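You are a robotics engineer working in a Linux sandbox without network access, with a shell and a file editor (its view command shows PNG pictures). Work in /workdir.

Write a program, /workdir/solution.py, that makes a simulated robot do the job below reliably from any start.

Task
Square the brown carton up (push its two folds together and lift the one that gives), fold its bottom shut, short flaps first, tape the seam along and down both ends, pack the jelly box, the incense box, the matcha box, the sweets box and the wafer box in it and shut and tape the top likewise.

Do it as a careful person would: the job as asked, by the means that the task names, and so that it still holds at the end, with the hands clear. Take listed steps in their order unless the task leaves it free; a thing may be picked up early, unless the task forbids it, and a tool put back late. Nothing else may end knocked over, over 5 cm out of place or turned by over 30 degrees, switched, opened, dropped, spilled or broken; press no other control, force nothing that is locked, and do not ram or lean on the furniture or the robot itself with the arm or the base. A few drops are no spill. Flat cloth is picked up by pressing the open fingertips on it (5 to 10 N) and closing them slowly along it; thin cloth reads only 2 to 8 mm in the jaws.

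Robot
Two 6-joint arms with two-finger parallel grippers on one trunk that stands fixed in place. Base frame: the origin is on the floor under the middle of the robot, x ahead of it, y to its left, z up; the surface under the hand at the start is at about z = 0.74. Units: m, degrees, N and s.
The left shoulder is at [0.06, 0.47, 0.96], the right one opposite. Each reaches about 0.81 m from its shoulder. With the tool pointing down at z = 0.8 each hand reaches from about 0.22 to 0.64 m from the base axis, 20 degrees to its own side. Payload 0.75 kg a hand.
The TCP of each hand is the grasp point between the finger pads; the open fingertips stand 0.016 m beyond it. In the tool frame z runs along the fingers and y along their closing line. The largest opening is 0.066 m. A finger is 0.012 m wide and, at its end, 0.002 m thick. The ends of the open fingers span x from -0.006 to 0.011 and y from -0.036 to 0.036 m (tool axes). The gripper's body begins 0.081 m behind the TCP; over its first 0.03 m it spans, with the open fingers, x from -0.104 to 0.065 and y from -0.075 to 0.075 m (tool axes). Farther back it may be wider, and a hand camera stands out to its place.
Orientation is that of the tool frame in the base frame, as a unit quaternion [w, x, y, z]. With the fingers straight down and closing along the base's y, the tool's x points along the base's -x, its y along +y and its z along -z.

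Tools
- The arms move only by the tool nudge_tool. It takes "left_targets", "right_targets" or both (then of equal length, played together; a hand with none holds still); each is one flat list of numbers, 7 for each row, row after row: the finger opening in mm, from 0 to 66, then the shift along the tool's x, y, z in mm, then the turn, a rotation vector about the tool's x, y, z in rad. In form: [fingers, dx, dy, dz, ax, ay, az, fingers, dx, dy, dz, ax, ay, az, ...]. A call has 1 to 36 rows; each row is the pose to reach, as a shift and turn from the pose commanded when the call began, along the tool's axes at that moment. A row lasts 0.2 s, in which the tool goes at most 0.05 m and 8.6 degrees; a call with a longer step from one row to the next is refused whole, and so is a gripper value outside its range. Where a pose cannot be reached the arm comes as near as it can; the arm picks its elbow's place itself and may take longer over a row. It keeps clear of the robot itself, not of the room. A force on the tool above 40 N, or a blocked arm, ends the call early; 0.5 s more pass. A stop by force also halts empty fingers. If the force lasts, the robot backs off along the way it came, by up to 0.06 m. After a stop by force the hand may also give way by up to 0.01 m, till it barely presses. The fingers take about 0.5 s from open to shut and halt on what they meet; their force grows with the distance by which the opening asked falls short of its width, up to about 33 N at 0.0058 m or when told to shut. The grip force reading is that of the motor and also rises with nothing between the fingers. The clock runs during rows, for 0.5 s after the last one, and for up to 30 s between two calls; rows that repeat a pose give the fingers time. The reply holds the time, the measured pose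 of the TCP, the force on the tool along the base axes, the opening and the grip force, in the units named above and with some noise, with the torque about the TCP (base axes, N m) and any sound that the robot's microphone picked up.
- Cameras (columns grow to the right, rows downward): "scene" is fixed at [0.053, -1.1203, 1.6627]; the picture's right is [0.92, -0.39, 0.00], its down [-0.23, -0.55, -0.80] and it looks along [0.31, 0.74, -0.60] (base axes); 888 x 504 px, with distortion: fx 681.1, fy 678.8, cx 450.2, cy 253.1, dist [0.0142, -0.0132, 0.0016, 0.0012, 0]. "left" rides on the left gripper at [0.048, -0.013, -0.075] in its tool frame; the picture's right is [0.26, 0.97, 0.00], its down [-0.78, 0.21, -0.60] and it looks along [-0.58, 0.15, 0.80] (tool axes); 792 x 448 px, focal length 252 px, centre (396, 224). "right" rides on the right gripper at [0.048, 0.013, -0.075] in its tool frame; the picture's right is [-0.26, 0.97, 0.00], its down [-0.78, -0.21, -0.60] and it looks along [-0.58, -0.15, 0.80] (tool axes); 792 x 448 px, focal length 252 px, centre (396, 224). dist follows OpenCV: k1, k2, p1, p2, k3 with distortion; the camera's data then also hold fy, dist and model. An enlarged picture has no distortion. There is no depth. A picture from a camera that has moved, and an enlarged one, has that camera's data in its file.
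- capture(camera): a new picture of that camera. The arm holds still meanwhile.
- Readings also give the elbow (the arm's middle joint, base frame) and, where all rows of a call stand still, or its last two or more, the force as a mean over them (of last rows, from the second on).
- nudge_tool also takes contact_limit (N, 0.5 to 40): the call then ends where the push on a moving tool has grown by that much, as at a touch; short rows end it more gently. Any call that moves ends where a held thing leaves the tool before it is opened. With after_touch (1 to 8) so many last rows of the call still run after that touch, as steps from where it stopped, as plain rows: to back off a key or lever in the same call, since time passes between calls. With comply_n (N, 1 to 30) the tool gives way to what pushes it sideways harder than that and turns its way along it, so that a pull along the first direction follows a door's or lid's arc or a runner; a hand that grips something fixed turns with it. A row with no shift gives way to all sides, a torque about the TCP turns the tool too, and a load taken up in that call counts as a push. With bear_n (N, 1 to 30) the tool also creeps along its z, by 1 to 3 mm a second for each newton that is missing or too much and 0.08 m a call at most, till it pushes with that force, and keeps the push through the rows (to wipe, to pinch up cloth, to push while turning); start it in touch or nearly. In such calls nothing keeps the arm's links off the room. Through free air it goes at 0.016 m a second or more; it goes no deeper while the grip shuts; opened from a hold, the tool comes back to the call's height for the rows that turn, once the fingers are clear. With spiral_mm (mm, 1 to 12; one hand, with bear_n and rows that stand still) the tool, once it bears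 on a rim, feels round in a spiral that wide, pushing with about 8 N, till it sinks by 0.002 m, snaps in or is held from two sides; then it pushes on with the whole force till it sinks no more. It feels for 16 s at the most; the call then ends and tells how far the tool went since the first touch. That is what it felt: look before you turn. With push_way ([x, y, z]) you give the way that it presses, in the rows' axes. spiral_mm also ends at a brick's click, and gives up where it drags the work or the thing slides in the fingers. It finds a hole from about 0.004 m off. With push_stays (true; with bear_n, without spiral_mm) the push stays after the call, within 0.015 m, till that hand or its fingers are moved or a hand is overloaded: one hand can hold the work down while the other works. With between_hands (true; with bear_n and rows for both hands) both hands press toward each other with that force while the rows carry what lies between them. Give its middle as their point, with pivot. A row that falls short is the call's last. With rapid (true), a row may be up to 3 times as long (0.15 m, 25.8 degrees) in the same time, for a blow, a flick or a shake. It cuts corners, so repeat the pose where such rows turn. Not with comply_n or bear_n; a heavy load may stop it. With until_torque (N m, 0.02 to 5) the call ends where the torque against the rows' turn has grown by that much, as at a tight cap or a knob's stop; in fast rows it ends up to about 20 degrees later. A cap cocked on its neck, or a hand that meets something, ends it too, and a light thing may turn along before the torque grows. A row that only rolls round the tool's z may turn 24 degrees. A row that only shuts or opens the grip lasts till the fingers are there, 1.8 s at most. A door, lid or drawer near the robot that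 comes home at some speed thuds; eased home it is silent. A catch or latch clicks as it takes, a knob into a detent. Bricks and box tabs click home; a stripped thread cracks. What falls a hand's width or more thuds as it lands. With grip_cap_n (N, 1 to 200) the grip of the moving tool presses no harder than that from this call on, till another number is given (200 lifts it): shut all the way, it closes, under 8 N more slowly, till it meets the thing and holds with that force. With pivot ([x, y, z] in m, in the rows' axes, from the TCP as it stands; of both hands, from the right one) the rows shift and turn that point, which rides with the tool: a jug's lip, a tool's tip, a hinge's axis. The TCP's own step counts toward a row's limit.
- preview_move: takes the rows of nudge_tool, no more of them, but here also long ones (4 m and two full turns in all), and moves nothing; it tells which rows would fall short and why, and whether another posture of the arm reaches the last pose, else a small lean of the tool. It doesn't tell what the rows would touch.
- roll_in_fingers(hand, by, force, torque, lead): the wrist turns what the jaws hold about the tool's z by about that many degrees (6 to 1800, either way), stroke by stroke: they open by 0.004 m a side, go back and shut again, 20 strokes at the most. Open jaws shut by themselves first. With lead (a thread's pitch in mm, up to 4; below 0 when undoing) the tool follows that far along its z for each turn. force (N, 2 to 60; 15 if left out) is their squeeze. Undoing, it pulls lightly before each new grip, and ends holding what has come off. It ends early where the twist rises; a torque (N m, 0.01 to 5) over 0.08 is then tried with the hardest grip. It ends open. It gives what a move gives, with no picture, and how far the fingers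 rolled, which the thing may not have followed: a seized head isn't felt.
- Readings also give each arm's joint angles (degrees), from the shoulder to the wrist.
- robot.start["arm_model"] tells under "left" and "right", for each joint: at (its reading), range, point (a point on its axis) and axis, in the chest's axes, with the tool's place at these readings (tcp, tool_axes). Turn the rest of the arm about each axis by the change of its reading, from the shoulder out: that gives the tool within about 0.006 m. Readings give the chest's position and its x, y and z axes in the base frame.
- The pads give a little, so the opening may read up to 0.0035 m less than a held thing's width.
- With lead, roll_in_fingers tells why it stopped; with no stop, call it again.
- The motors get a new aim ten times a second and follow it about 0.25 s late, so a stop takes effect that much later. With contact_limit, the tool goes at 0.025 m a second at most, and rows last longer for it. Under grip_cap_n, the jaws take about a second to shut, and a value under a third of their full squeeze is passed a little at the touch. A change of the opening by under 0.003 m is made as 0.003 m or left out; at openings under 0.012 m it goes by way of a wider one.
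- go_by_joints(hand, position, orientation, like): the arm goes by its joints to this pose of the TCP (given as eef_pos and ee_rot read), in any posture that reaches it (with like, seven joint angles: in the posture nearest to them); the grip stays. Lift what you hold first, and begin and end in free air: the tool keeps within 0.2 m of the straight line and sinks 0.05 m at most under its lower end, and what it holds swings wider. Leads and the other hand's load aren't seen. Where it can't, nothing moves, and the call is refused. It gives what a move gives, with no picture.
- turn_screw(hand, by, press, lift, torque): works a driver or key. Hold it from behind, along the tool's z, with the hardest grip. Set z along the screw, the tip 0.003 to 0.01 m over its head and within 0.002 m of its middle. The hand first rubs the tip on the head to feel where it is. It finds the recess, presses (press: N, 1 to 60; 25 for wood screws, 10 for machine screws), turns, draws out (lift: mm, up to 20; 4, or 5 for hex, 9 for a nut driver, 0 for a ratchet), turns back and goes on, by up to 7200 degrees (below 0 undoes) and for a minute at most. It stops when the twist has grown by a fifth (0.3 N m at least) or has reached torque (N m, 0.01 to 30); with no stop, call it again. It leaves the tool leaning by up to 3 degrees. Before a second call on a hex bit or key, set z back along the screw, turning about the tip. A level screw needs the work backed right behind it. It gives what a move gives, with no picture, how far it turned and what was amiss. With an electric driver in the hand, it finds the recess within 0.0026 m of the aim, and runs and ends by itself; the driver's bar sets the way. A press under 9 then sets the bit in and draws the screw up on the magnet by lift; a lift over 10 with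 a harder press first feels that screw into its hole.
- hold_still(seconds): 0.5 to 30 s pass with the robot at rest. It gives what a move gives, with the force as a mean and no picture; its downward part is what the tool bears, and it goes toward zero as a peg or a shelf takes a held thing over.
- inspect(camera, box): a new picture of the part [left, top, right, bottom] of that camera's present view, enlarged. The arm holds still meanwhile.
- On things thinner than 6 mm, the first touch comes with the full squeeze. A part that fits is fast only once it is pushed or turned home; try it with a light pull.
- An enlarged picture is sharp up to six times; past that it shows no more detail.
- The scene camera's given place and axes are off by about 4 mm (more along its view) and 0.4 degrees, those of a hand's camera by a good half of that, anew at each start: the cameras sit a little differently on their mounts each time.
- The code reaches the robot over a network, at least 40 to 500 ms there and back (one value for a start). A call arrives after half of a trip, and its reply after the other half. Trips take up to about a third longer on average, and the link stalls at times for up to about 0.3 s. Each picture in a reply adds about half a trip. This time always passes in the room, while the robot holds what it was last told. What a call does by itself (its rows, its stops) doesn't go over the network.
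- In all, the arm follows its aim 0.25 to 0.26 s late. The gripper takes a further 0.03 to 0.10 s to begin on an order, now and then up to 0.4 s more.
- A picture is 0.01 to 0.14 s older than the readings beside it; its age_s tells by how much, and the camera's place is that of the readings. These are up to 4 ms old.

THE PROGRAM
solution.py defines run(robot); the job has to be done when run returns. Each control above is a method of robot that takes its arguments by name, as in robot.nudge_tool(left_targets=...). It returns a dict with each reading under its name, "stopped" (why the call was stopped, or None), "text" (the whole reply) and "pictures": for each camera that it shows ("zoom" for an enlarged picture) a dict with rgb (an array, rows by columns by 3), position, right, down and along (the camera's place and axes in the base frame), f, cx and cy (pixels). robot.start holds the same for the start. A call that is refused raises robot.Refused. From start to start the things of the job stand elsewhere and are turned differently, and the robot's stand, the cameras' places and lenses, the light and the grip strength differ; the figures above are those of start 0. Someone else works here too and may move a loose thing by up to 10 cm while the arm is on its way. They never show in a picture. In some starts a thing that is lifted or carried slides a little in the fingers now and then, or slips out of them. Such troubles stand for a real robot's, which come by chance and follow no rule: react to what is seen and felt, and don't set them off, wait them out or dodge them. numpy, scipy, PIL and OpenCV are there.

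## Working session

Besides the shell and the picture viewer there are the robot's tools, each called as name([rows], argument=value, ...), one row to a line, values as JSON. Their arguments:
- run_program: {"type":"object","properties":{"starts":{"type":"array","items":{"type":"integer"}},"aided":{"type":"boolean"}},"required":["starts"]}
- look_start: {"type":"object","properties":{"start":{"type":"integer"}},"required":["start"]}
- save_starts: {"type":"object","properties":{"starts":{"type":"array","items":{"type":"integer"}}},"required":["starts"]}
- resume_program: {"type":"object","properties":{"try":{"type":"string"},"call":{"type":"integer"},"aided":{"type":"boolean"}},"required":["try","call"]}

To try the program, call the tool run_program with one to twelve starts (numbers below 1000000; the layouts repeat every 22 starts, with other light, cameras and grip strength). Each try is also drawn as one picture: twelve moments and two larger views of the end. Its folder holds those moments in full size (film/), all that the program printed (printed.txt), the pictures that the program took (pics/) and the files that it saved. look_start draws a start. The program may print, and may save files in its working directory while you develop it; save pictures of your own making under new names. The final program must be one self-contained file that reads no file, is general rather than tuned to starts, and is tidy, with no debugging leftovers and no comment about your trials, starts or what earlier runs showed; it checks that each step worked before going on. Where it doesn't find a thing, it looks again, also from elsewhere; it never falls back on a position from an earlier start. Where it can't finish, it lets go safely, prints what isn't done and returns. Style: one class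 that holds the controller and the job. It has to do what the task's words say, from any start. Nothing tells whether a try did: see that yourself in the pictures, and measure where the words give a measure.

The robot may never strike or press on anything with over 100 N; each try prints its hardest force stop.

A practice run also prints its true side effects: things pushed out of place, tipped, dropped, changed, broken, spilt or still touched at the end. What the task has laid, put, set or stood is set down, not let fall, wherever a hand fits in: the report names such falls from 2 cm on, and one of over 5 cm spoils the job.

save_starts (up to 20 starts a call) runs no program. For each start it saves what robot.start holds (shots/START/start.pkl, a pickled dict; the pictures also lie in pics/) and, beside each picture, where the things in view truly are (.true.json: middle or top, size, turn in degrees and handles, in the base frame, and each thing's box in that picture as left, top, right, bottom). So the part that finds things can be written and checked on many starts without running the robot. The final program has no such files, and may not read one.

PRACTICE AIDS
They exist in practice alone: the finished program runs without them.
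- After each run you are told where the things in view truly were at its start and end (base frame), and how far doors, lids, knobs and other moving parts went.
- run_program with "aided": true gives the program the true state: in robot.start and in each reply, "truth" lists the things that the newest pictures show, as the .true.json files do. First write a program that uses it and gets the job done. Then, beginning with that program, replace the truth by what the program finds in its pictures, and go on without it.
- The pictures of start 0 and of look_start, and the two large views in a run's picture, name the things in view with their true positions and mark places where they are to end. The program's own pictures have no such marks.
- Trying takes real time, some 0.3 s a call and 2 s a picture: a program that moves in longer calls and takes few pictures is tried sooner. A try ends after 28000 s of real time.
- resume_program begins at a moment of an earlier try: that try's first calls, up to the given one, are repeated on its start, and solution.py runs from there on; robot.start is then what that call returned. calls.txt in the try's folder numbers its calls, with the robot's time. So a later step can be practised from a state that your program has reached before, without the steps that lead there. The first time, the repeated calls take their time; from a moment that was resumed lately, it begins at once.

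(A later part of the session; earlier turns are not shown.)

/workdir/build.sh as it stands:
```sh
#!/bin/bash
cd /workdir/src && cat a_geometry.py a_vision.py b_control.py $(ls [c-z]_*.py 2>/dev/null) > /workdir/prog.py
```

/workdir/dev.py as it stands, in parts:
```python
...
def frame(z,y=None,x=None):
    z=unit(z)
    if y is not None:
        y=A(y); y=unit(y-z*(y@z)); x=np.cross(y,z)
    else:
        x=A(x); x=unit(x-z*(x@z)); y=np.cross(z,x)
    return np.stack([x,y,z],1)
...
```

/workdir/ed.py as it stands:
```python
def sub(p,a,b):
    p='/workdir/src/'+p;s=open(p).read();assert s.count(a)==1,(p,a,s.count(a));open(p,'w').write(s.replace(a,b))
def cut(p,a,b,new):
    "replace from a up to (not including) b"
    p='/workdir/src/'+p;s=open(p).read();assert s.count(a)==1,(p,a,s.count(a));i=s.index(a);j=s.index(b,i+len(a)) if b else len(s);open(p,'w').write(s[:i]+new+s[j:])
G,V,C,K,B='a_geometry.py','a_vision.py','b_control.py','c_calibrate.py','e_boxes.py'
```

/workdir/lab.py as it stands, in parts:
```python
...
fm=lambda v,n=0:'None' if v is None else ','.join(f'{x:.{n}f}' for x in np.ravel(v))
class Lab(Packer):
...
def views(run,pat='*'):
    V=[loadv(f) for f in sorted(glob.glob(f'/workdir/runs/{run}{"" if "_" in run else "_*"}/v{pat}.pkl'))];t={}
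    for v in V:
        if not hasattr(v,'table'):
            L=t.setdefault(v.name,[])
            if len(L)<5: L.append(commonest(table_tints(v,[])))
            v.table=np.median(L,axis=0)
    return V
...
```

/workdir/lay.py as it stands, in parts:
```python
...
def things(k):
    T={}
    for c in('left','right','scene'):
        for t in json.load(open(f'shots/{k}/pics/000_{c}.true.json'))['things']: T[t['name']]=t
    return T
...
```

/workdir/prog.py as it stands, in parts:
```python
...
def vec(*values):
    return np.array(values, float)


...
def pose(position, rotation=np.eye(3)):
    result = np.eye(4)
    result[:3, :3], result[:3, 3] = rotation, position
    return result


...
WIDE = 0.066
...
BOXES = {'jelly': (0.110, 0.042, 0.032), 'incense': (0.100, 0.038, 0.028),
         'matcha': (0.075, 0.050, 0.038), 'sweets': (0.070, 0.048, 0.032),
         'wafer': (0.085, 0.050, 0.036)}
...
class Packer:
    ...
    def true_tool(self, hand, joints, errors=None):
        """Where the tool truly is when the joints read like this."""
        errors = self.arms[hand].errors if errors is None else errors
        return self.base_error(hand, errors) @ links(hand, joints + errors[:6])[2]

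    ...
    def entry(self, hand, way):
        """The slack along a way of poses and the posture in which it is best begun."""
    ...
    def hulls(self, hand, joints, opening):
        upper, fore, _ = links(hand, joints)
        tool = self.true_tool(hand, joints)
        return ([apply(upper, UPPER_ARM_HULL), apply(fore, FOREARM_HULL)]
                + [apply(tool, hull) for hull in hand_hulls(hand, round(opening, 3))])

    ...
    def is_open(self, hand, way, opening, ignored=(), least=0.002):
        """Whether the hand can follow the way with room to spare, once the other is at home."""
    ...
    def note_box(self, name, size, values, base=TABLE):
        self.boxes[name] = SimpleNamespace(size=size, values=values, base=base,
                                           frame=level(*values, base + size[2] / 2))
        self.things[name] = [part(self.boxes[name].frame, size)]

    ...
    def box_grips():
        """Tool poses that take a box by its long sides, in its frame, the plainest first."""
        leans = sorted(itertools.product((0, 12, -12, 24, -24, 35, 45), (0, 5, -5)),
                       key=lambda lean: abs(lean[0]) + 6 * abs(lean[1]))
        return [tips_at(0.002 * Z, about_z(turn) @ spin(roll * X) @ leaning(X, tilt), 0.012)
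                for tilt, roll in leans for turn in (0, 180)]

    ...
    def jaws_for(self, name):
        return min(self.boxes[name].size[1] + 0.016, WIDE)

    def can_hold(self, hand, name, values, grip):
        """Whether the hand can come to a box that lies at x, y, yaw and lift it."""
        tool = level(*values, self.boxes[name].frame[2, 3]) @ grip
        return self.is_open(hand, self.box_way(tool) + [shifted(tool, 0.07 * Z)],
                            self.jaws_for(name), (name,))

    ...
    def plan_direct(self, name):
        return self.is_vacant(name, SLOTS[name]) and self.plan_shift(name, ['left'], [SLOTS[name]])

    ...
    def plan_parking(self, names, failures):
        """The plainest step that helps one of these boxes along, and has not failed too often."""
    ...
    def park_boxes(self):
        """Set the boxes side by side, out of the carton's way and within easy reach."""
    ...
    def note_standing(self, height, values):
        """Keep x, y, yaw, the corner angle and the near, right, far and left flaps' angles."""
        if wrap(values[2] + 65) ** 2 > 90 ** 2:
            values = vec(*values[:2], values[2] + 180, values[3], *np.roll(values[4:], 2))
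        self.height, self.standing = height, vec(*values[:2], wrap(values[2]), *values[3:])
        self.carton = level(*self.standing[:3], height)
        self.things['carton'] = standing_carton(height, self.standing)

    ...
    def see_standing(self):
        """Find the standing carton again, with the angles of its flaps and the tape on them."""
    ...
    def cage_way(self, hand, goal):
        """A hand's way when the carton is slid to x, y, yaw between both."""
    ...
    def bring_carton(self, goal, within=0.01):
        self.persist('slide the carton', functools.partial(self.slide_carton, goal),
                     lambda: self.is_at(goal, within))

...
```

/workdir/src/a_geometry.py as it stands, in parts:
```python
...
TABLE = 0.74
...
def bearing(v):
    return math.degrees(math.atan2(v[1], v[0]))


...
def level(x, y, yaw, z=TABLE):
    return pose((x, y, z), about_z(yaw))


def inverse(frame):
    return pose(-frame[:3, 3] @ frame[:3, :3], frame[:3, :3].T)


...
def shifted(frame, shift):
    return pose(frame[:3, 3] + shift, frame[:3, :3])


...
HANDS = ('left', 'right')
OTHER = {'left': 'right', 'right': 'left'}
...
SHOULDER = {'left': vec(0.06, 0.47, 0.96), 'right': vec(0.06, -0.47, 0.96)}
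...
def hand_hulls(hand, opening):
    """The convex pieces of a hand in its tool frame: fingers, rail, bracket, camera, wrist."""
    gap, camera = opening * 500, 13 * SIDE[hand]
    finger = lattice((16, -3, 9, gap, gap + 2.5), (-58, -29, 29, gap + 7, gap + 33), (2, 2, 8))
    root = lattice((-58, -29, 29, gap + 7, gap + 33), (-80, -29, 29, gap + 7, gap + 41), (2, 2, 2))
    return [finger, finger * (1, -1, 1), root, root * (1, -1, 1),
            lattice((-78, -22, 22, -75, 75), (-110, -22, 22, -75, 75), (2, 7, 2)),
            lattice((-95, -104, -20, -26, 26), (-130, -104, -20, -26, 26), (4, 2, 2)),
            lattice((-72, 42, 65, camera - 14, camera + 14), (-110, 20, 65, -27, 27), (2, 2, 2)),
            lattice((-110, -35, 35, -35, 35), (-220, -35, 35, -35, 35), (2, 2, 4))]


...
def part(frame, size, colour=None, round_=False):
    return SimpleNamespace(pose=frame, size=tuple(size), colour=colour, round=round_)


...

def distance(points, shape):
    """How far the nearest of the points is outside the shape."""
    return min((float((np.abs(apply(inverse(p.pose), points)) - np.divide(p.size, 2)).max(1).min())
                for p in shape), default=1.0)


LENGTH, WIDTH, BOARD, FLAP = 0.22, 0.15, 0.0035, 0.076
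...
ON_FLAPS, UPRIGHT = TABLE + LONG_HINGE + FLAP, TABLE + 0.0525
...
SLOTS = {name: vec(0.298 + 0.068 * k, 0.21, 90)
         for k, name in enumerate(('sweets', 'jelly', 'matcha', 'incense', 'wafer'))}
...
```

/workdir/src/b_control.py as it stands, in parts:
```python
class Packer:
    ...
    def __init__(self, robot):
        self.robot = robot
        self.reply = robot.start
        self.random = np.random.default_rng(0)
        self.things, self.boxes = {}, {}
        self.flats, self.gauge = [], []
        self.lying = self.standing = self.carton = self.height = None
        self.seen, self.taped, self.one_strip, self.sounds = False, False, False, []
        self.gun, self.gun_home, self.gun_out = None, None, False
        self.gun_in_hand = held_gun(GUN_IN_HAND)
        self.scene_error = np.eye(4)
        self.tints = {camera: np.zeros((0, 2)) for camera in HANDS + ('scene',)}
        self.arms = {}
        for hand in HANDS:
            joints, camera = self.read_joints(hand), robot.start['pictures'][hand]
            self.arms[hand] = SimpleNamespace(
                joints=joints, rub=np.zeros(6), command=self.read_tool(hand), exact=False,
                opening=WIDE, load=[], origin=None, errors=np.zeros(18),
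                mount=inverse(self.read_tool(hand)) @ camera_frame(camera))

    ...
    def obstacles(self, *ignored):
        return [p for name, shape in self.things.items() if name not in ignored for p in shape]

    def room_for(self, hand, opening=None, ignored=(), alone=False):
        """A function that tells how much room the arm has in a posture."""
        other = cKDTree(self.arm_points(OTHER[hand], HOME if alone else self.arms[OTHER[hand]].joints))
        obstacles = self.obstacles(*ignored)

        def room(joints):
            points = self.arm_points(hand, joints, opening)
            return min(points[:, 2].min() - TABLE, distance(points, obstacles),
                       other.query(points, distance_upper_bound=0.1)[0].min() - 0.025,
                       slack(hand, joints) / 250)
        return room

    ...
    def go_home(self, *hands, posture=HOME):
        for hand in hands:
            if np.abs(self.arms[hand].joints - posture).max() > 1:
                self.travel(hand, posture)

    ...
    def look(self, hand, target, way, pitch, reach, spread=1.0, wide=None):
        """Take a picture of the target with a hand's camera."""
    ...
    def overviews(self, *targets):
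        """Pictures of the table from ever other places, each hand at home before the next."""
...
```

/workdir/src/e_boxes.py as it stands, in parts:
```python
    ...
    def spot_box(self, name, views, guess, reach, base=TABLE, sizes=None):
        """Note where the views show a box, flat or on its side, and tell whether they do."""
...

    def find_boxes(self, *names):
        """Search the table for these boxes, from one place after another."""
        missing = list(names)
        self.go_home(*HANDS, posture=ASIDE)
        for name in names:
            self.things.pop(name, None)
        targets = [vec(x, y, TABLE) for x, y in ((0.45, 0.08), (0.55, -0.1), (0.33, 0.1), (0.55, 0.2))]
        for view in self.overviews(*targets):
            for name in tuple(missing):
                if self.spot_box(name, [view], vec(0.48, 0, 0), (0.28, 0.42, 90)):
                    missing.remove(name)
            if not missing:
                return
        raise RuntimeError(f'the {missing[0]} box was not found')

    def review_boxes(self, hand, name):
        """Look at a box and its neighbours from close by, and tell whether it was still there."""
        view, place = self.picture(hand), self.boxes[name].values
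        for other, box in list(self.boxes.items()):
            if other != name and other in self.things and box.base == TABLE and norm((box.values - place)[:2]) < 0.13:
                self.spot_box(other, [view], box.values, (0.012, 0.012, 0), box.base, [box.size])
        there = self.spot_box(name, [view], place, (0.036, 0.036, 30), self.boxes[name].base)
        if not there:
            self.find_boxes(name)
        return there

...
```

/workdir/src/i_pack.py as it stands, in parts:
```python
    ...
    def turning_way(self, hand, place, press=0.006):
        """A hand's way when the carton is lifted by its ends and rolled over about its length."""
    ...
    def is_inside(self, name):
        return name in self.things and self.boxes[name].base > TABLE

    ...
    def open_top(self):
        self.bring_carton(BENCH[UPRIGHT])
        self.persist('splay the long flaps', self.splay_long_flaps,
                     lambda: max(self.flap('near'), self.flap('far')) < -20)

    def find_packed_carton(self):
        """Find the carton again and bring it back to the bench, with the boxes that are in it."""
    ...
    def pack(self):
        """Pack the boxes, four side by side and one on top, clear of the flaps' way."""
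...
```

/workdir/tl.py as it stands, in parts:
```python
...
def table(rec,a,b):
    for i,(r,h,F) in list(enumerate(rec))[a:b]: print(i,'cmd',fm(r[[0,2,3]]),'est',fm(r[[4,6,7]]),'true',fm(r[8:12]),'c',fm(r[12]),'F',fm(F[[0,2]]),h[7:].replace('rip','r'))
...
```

View /workdir/v/a.png

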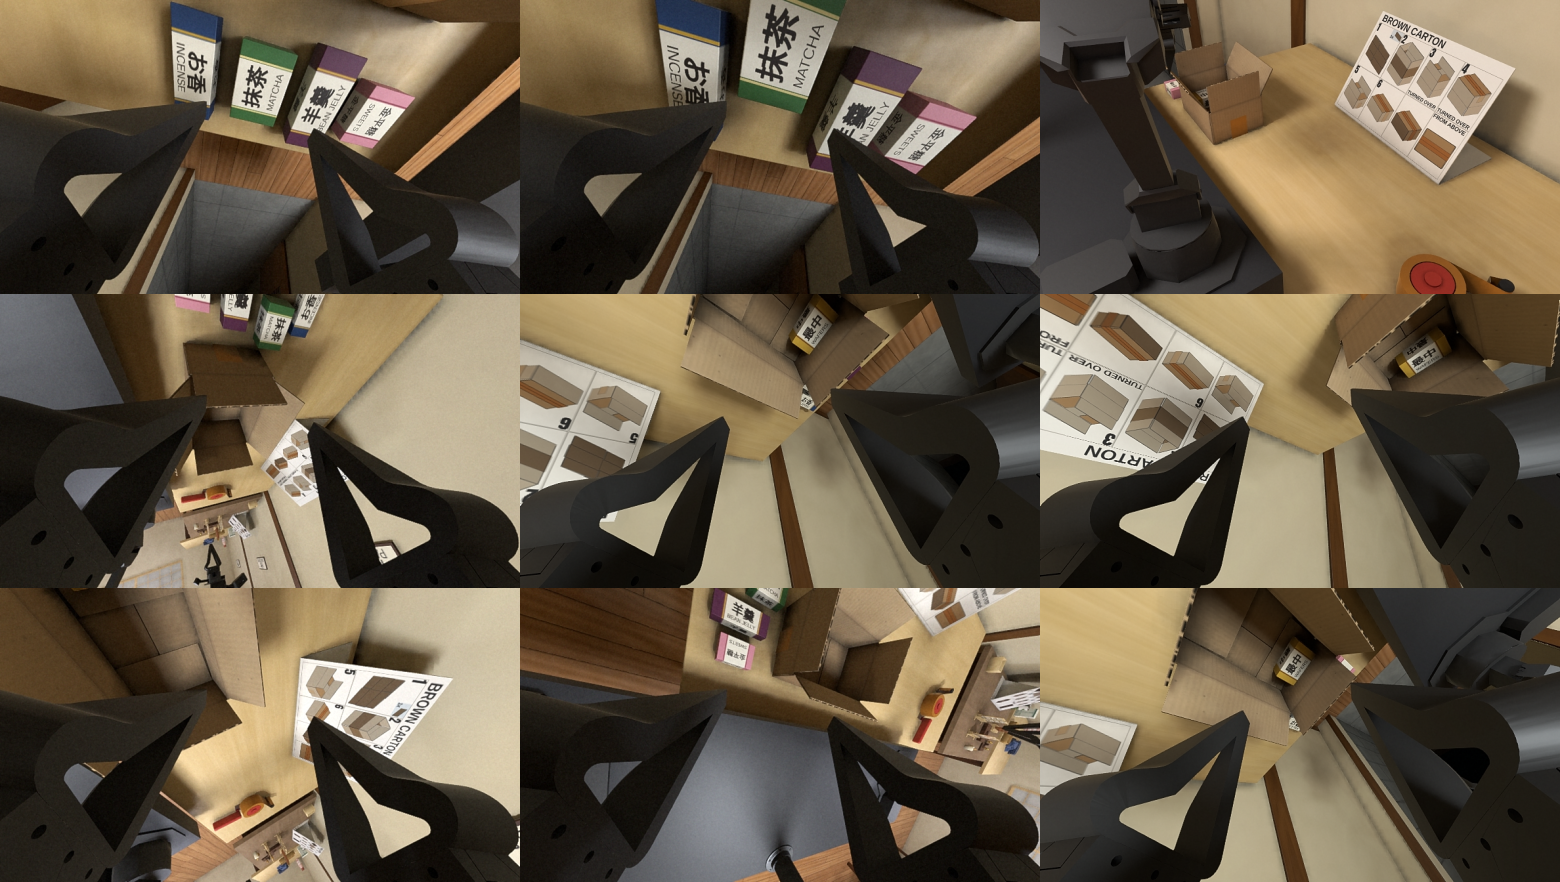

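```bash
cd /workdir; grep -E "^(49[0-9]) " runs/098_start6/calls.txt | tr '\n' ';'; python3 - <<'E'
from lab import *
V=views('098_start6','0[45]*')
last=None
for v in V:
    if v.call<485 or v.call>525: continue
    t=' '.join(f"{n[0]}:{fm(vec(*v.truth[n+' box']['centre'])*1000)},{v.truth[n+' box']['yaw']:.0f},t{v.truth[n+' box']['tilt']}" for n in BOXES)
    print(v.call,v.name,fm(v.pose[:3,3]*1000),t if t!=last else '');last=t
s=Lab(None,'098_start6:over');q=vec(49,18,118,-1,38,-45);T=s.true_tool('left',q);print(fm(T[:3,3]*1000),fm(T[:3,2],2),fm(T[:3,0],2))
for hull in s.hulls('left',q,WIDE): print('  ',fm(hull.min(0)*1000),fm(hull.max(0)*1000))
E
sed -n '/#491/,/packed call/p' runs/098_start6/log.txt | cut -c1-220
```

```text
490 1396.7 s nudge_tool;491 1396.9 s capture;492 1403.4 s nudge_tool;493 1403.5 s capture;494 1405.0 s nudge_tool;495 1405.2 s capture;496 1406.7 s nudge_tool;497 1407.9 s nudge_tool;498 1409.4 s nudge_tool;499 1411.0 s nudge_tool;491 left 295,-4,1036 j:343,-28,762,179,t6 i:347,24,760,178,t7 m:344,-88,766,1,t0 s:296,209,756,-90,t0 w:342,82,765,-179,t0
493 left 282,254,941 
495 left 285,253,899 
502 left 139,168,1179 
504 right 152,-209,1175 
506 left 294,-7,1036 
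509 left 314,160,941 
511 left 313,159,896 
522 left 294,-8,1037 j:343,-28,762,179,t6 i:347,24,760,178,t7 m:344,-88,766,1,t0 s:343,-5,792,-179,t6 w:342,82,765,-179,t0
310,182,816 0.07,-0.10,-0.99 0.04,0.99,-0.09
   4,299,949 217,525,1285
   108,161,990 335,406,1251
   344,157,801 373,215,881
   239,160,796 279,219,873
   343,157,873 380,217,903
   230,160,866 268,221,895
   227,165,885 381,217,932
   271,87,910 329,176,956
   277,212,879 332,258,925
   259,157,919 339,240,1040
#491 see_packed incense -29,-7,-32 yaw -1 tilt 7 e0,-5,-1 tilt7 | mid 350,-3,792 yaw 91.0 +v tilt 
   !496 stopped in row 4 (left hand): the force on the tool passed its limit at 40 N (the readings are from after the stop); the commanded pose is now the measured one
     q 49,18,118,-1,38,-45 F-3,3,0
Trouble: a move was cut short: stopped in row 4 (left hand): the force on the tool passed its limit at 40 N (the readings are from after the stop); the commanded pose is now the measured one
#504 true 350,-3,-89,90,-32,0,-32,-0 err 1,-5,-1,0,2,1,2,0 score 174  
#506 see_packed jelly 20,-8,-30 yaw -1 tilt 6; incense -32,-4,-32 yaw -2 tilt 7; matcha 80,-8,-26 yaw 1 tilt 0; wafer -90,-9,-27 yaw 1 tilt 0 | mid 350,-3,792 yaw 91.0 +v tilt 
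#522 see_packed jelly 20,-8,-30 yaw -1 tilt 6; incense -32,-4,-32 yaw -2 tilt 7; matcha 80,-8,-26 yaw 1 tilt 0; sweets -3,-8,-0 yaw 1 tilt 6 e-0,-2,-1 tilt6; wafer -90,-9,-27 yaw 1 tilt 0 | mid 350,-3,792 yaw 91.0 +v til
[packed call 522 t=1465]
```

```bash
cd /workdir; cat > /tmp/e.py <<'E'
import sys;sys.path.insert(0,'/workdir')
from ed import *
sub('a_geometry.py',"gap + 7, gap + 41), (2, 2, 2))","gap + 7, gap + 41), (3, 2, 2))")
sub('a_geometry.py',"(-110, -22, 22, -75, 75), (2, 7, 2))","(-110, -22, 22, -75, 75), (3, 7, 2))")
sub('a_geometry.py',"(-130, -104, -20, -26, 26), (4, 2, 2))","(-130, -104, -20, -26, 26), (4, 3, 2))")
sub('a_geometry.py',"(-110, 20, 65, -27, 27), (2, 2, 2))","(-110, 20, 65, -27, 27), (3, 3, 2))")
sub('a_geometry.py',"(-220, -35, 35, -35, 35), (2, 2, 4))]","(-220, -35, 35, -35, 35), (3, 3, 4))]")
sub('a_geometry.py',"def distance(points, shape):",'''def thickened(p):
    """A steep board made thicker toward its inner side, so that it cannot lie between points."""
    if p.size[2] > 2 * BOARD or abs(p.pose[2, 2]) > 0.9:
        return p
    return part(p.pose @ pose(0.014 * Z), p.size + 0.028 * Z)


def distance(points, shape):''')
sub('b_control.py',"        obstacles = self.obstacles(*ignored)\n","        obstacles = [thickened(p) for p in self.obstacles(*ignored)]\n")
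sub('b_control.py',"self.things, self.boxes = {}, {}","self.things, self.boxes, self.cramped = {}, {}, False")
B='e_boxes.py'
cut(B,"    def find_boxes","    def review_boxes",'''    def box_views(self, names):
        """Pictures of where these boxes last were and next to that, and then of all the table."""
        places = [self.boxes[name].frame[:3, 3] for name in names if name in self.boxes]
        for aside in (0, -0.07, 0.07)[:3 * len(places)]:
            target = np.mean(places, axis=0) + aside * Y
            hand = 'left' if target[1] > -0.1 else 'right'
            self.go_home(OTHER[hand])
            yield self.look(hand, target, bearing(target - SHOULDER[hand]), 72, 0.38, 0.8, 0)
        yield from self.overviews(*(vec(x, y, TABLE) for x, y in (
            (0.45, 0.08), (0.55, -0.1), (0.33, 0.1), (0.55, 0.2))))

    def find_boxes(self, *names):
        """Search the table for these boxes, from one place after another."""
        missing = list(names)
        if missing:
            self.things['room'] = [part(level(0.45, 0.05, 0), (0.5, 0.6, 0.1))]
        for name in names:
            self.things.pop(name, None)
        for view in self.box_views(names):
            for name in tuple(missing):
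                if self.spot_box(name, [view], vec(0.48, 0, 0), (0.28, 0.42, 90)):
                    missing.remove(name)
            if not missing:
                return
        raise RuntimeError(f'the {missing[0]} box was not found')

''')
E
grep -n "'room'" src/*.py
```

```text
src/b_control.py:376:            self.tints[camera] = np.r_[self.tints[camera], table_tints(view, self.obstacles('room'))]
src/c_calibrate.py:100:        self.things = {'room': [part(level(0.5, -0.2, 0), (0.6, 1.4, 0.16)),
src/c_calibrate.py:119:        del self.things['room']
src/c_calibrate.py:124:        found = locate(lying_gun, guess, (reach, reach, turn), views, self.obstacles('gun', 'room'))
src/e_boxes.py:12:        others, options = self.obstacles(name, 'room'), []
```

```bash
cd /workdir; python3 - <<'E'
s=open('/tmp/e.py').read()
s=s.replace("""        if missing:
            self.things['room'] = [part(level(0.45, 0.05, 0), (0.5, 0.6, 0.1))]
""","""        self.go_home(*HANDS)
""")
s+='''
sub(B,"""        return min(self.boxes[name].size[1] + 0.016, WIDE)""","""        return min(self.boxes[name].size[1] + (0.012 if self.cramped else 0.016), WIDE)""")
sub(B,"""        \\"\\"\\"Whether the hand can come to a box that lies at x, y, yaw and lift it.\\"\\"\\"
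""","""        \\"\\"\\"Whether the hand can come to a box that lies at x, y, yaw and lift it.

        Where it is cramped, the fingers' sloping backs may nudge a neighbour.
        \\"\\"\\"
""")
sub(B,"self.jaws_for(name), (name,))","self.jaws_for(name) - 0.012 * self.cramped, (name,))")
sub(B,"""                return step
        raise RuntimeError(f'the {names[0]} box cannot be reached')""","""                return step
        if self.cramped:
            raise RuntimeError(f'the {names[0]} box cannot be reached')
        self.cramped = True
        return self.plan_parking(names, failures)""")
sub(B,"""            if not names:
                return
            try:
                self.plan_parking""","""            self.cramped = False
            if not names:
                return
            try:
                self.plan_parking""")
P='i_pack.py'
sub(P,"""        grip = next((grip for grip in grips if self.can_hold('left', name, self.boxes[name].values, grip)), None)
        if grip is None:
            self.park_boxes()
            return
        if not self.take_box""","""        for self.cramped, grip in itertools.product((False, True), grips):
            if self.can_hold('left', name, self.boxes[name].values, grip):
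                break
        else:
            self.fetch_box(name)
            return
        if not self.take_box""")
cut(P,"    def find_packed_carton","    def pack(self)",\'\'\'    @contextlib.contextmanager
    def with_contents(self):
        """While the carton is looked at and moved, the boxes that are in it go along."""
        inside = {name: inverse(self.carton) @ self.boxes[name].frame
                  for name in BOXES if self.is_inside(name)}
        for name in inside:
            del self.things[name]
        try:
            yield
        finally:
            for name, frame in inside.items():
                frame, box = self.carton @ frame, self.boxes[name]
                self.note_box(name, box.size, vec(*frame[:2, 3], bearing(frame[:, 0])), box.base)

    def fetch_box(self, name):
        """Put a box back into its row, with the carton out of the way if need be."""
        if not self.is_inside(name) and not self.plan_direct(name):
            with self.with_contents():
                self.bring_carton(SIDING, 0.03)
        self.park_boxes()
        with self.with_contents():
            self.open_top()

\'\'\')
sub(P,"""                    self.find_packed_carton()
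""","""                    with self.with_contents():
                        self.see_standing()
                        self.open_top()
""")
sub('a_geometry.py',"FLAPS = ('near'","SIDING = vec(0.38, -0.2, -90)\\nFLAPS = ('near'")
'''
open('/tmp/e.py','w').write(s)
E
python3 /tmp/e.py && ./build.sh && python3 - <<'E'
from lab import *
import time
s=Lab(None,'098_start4:taped');s.cramped=False
for n in BOXES: s.note_box(n,BOXES[n],SLOTS[n].copy())
for p in [vec(x, y, -90) for y in (-0.11, -0.13, -0.15,-0.17) for x in (0.37, 0.39)]:
    print(p,[(s.is_open(h,s.turning_way(h,p),WIDE,['carton']),round(s.entry(h,s.turning_way(h,p))[0])) for h in HANDS])
s=Lab(None,'098_start6:over');s.cramped=False;s.note_standing(UPRIGHT,vec(.353,-.002,-90,90,-31,0,-31,0))
for n in BOXES: s.note_box(n,BOXES[n],SLOTS[n].copy())
for n in BOXES:
    grips = [shifted(grip, (BOXES[n][2] / 2 - 0.014) * Z) for grip in s.box_grips()[:2]]
    print(n,[[s.can_hold('left',n,SLOTS[n]+(0,dy,0),g) for g in grips] for dy in (0,-.015,-.03)])
print([round(s.entry(h,s.cage_way(h,SIDING))[0]) for h in HANDS])
E
```

```text
[  0.37  -0.11 -90.  ] [(False, 23), (True, 16)]
[  0.39  -0.11 -90.  ] [(False, 22), (True, 19)]
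[  0.37  -0.13 -90.  ] [(False, 22), (True, 16)]
[  0.39  -0.13 -90.  ] [(False, 21), (True, 17)]
[  0.37  -0.15 -90.  ] [(True, 21), (True, 16)]
[  0.39  -0.15 -90.  ] [(True, 20), (True, 16)]
[  0.37  -0.17 -90.  ] [(True, 20), (True, 14)]
[  0.39  -0.17 -90.  ] [(True, 18), (True, 14)]
jelly [[False, True], [False, True], [False, True]]
incense [[True, True], [True, True], [True, True]]
matcha [[False, True], [False, True], [False, True]]
sweets [[False, True], [False, True], [False, True]]
wafer [[True, True], [True, True], [True, True]]
[4, 6]
```

```bash
cd /workdir && cat solution.py && ./build.sh && wc -l prog.py src/*.py
```

```text
import sys;sys.path.insert(0,'/workdir')
from lab import *
class S(Step):
    def set_anchor(s,way,c):
        r=super().set_anchor(way,c);s.on=c>60;s.chunk=4;return r
    def meet_fold(s,*a):
        r=super().meet_fold(*a);print('above',round(r*1000,1),s.tipc('left'),s.tipc('right'));return r
    def see_lying(s,*a): s.on=0;super().see_lying(*a);s.save(f'l{s.n}')
    def stages(s): return [('x',s.set_up_carton)]
def run(robot):
    main(robot,'100:l219',cls=S,first='cal')
  2557 prog.py
   385 src/a_geometry.py
   345 src/a_vision.py
   418 src/b_control.py
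   143 src/c_calibrate.py
   268 src/e_boxes.py
   259 src/f_square.py
   247 src/g_fold.py
   226 src/h_tape.py
   219 src/i_pack.py
    47 src/z_job.py
  5114 total
```

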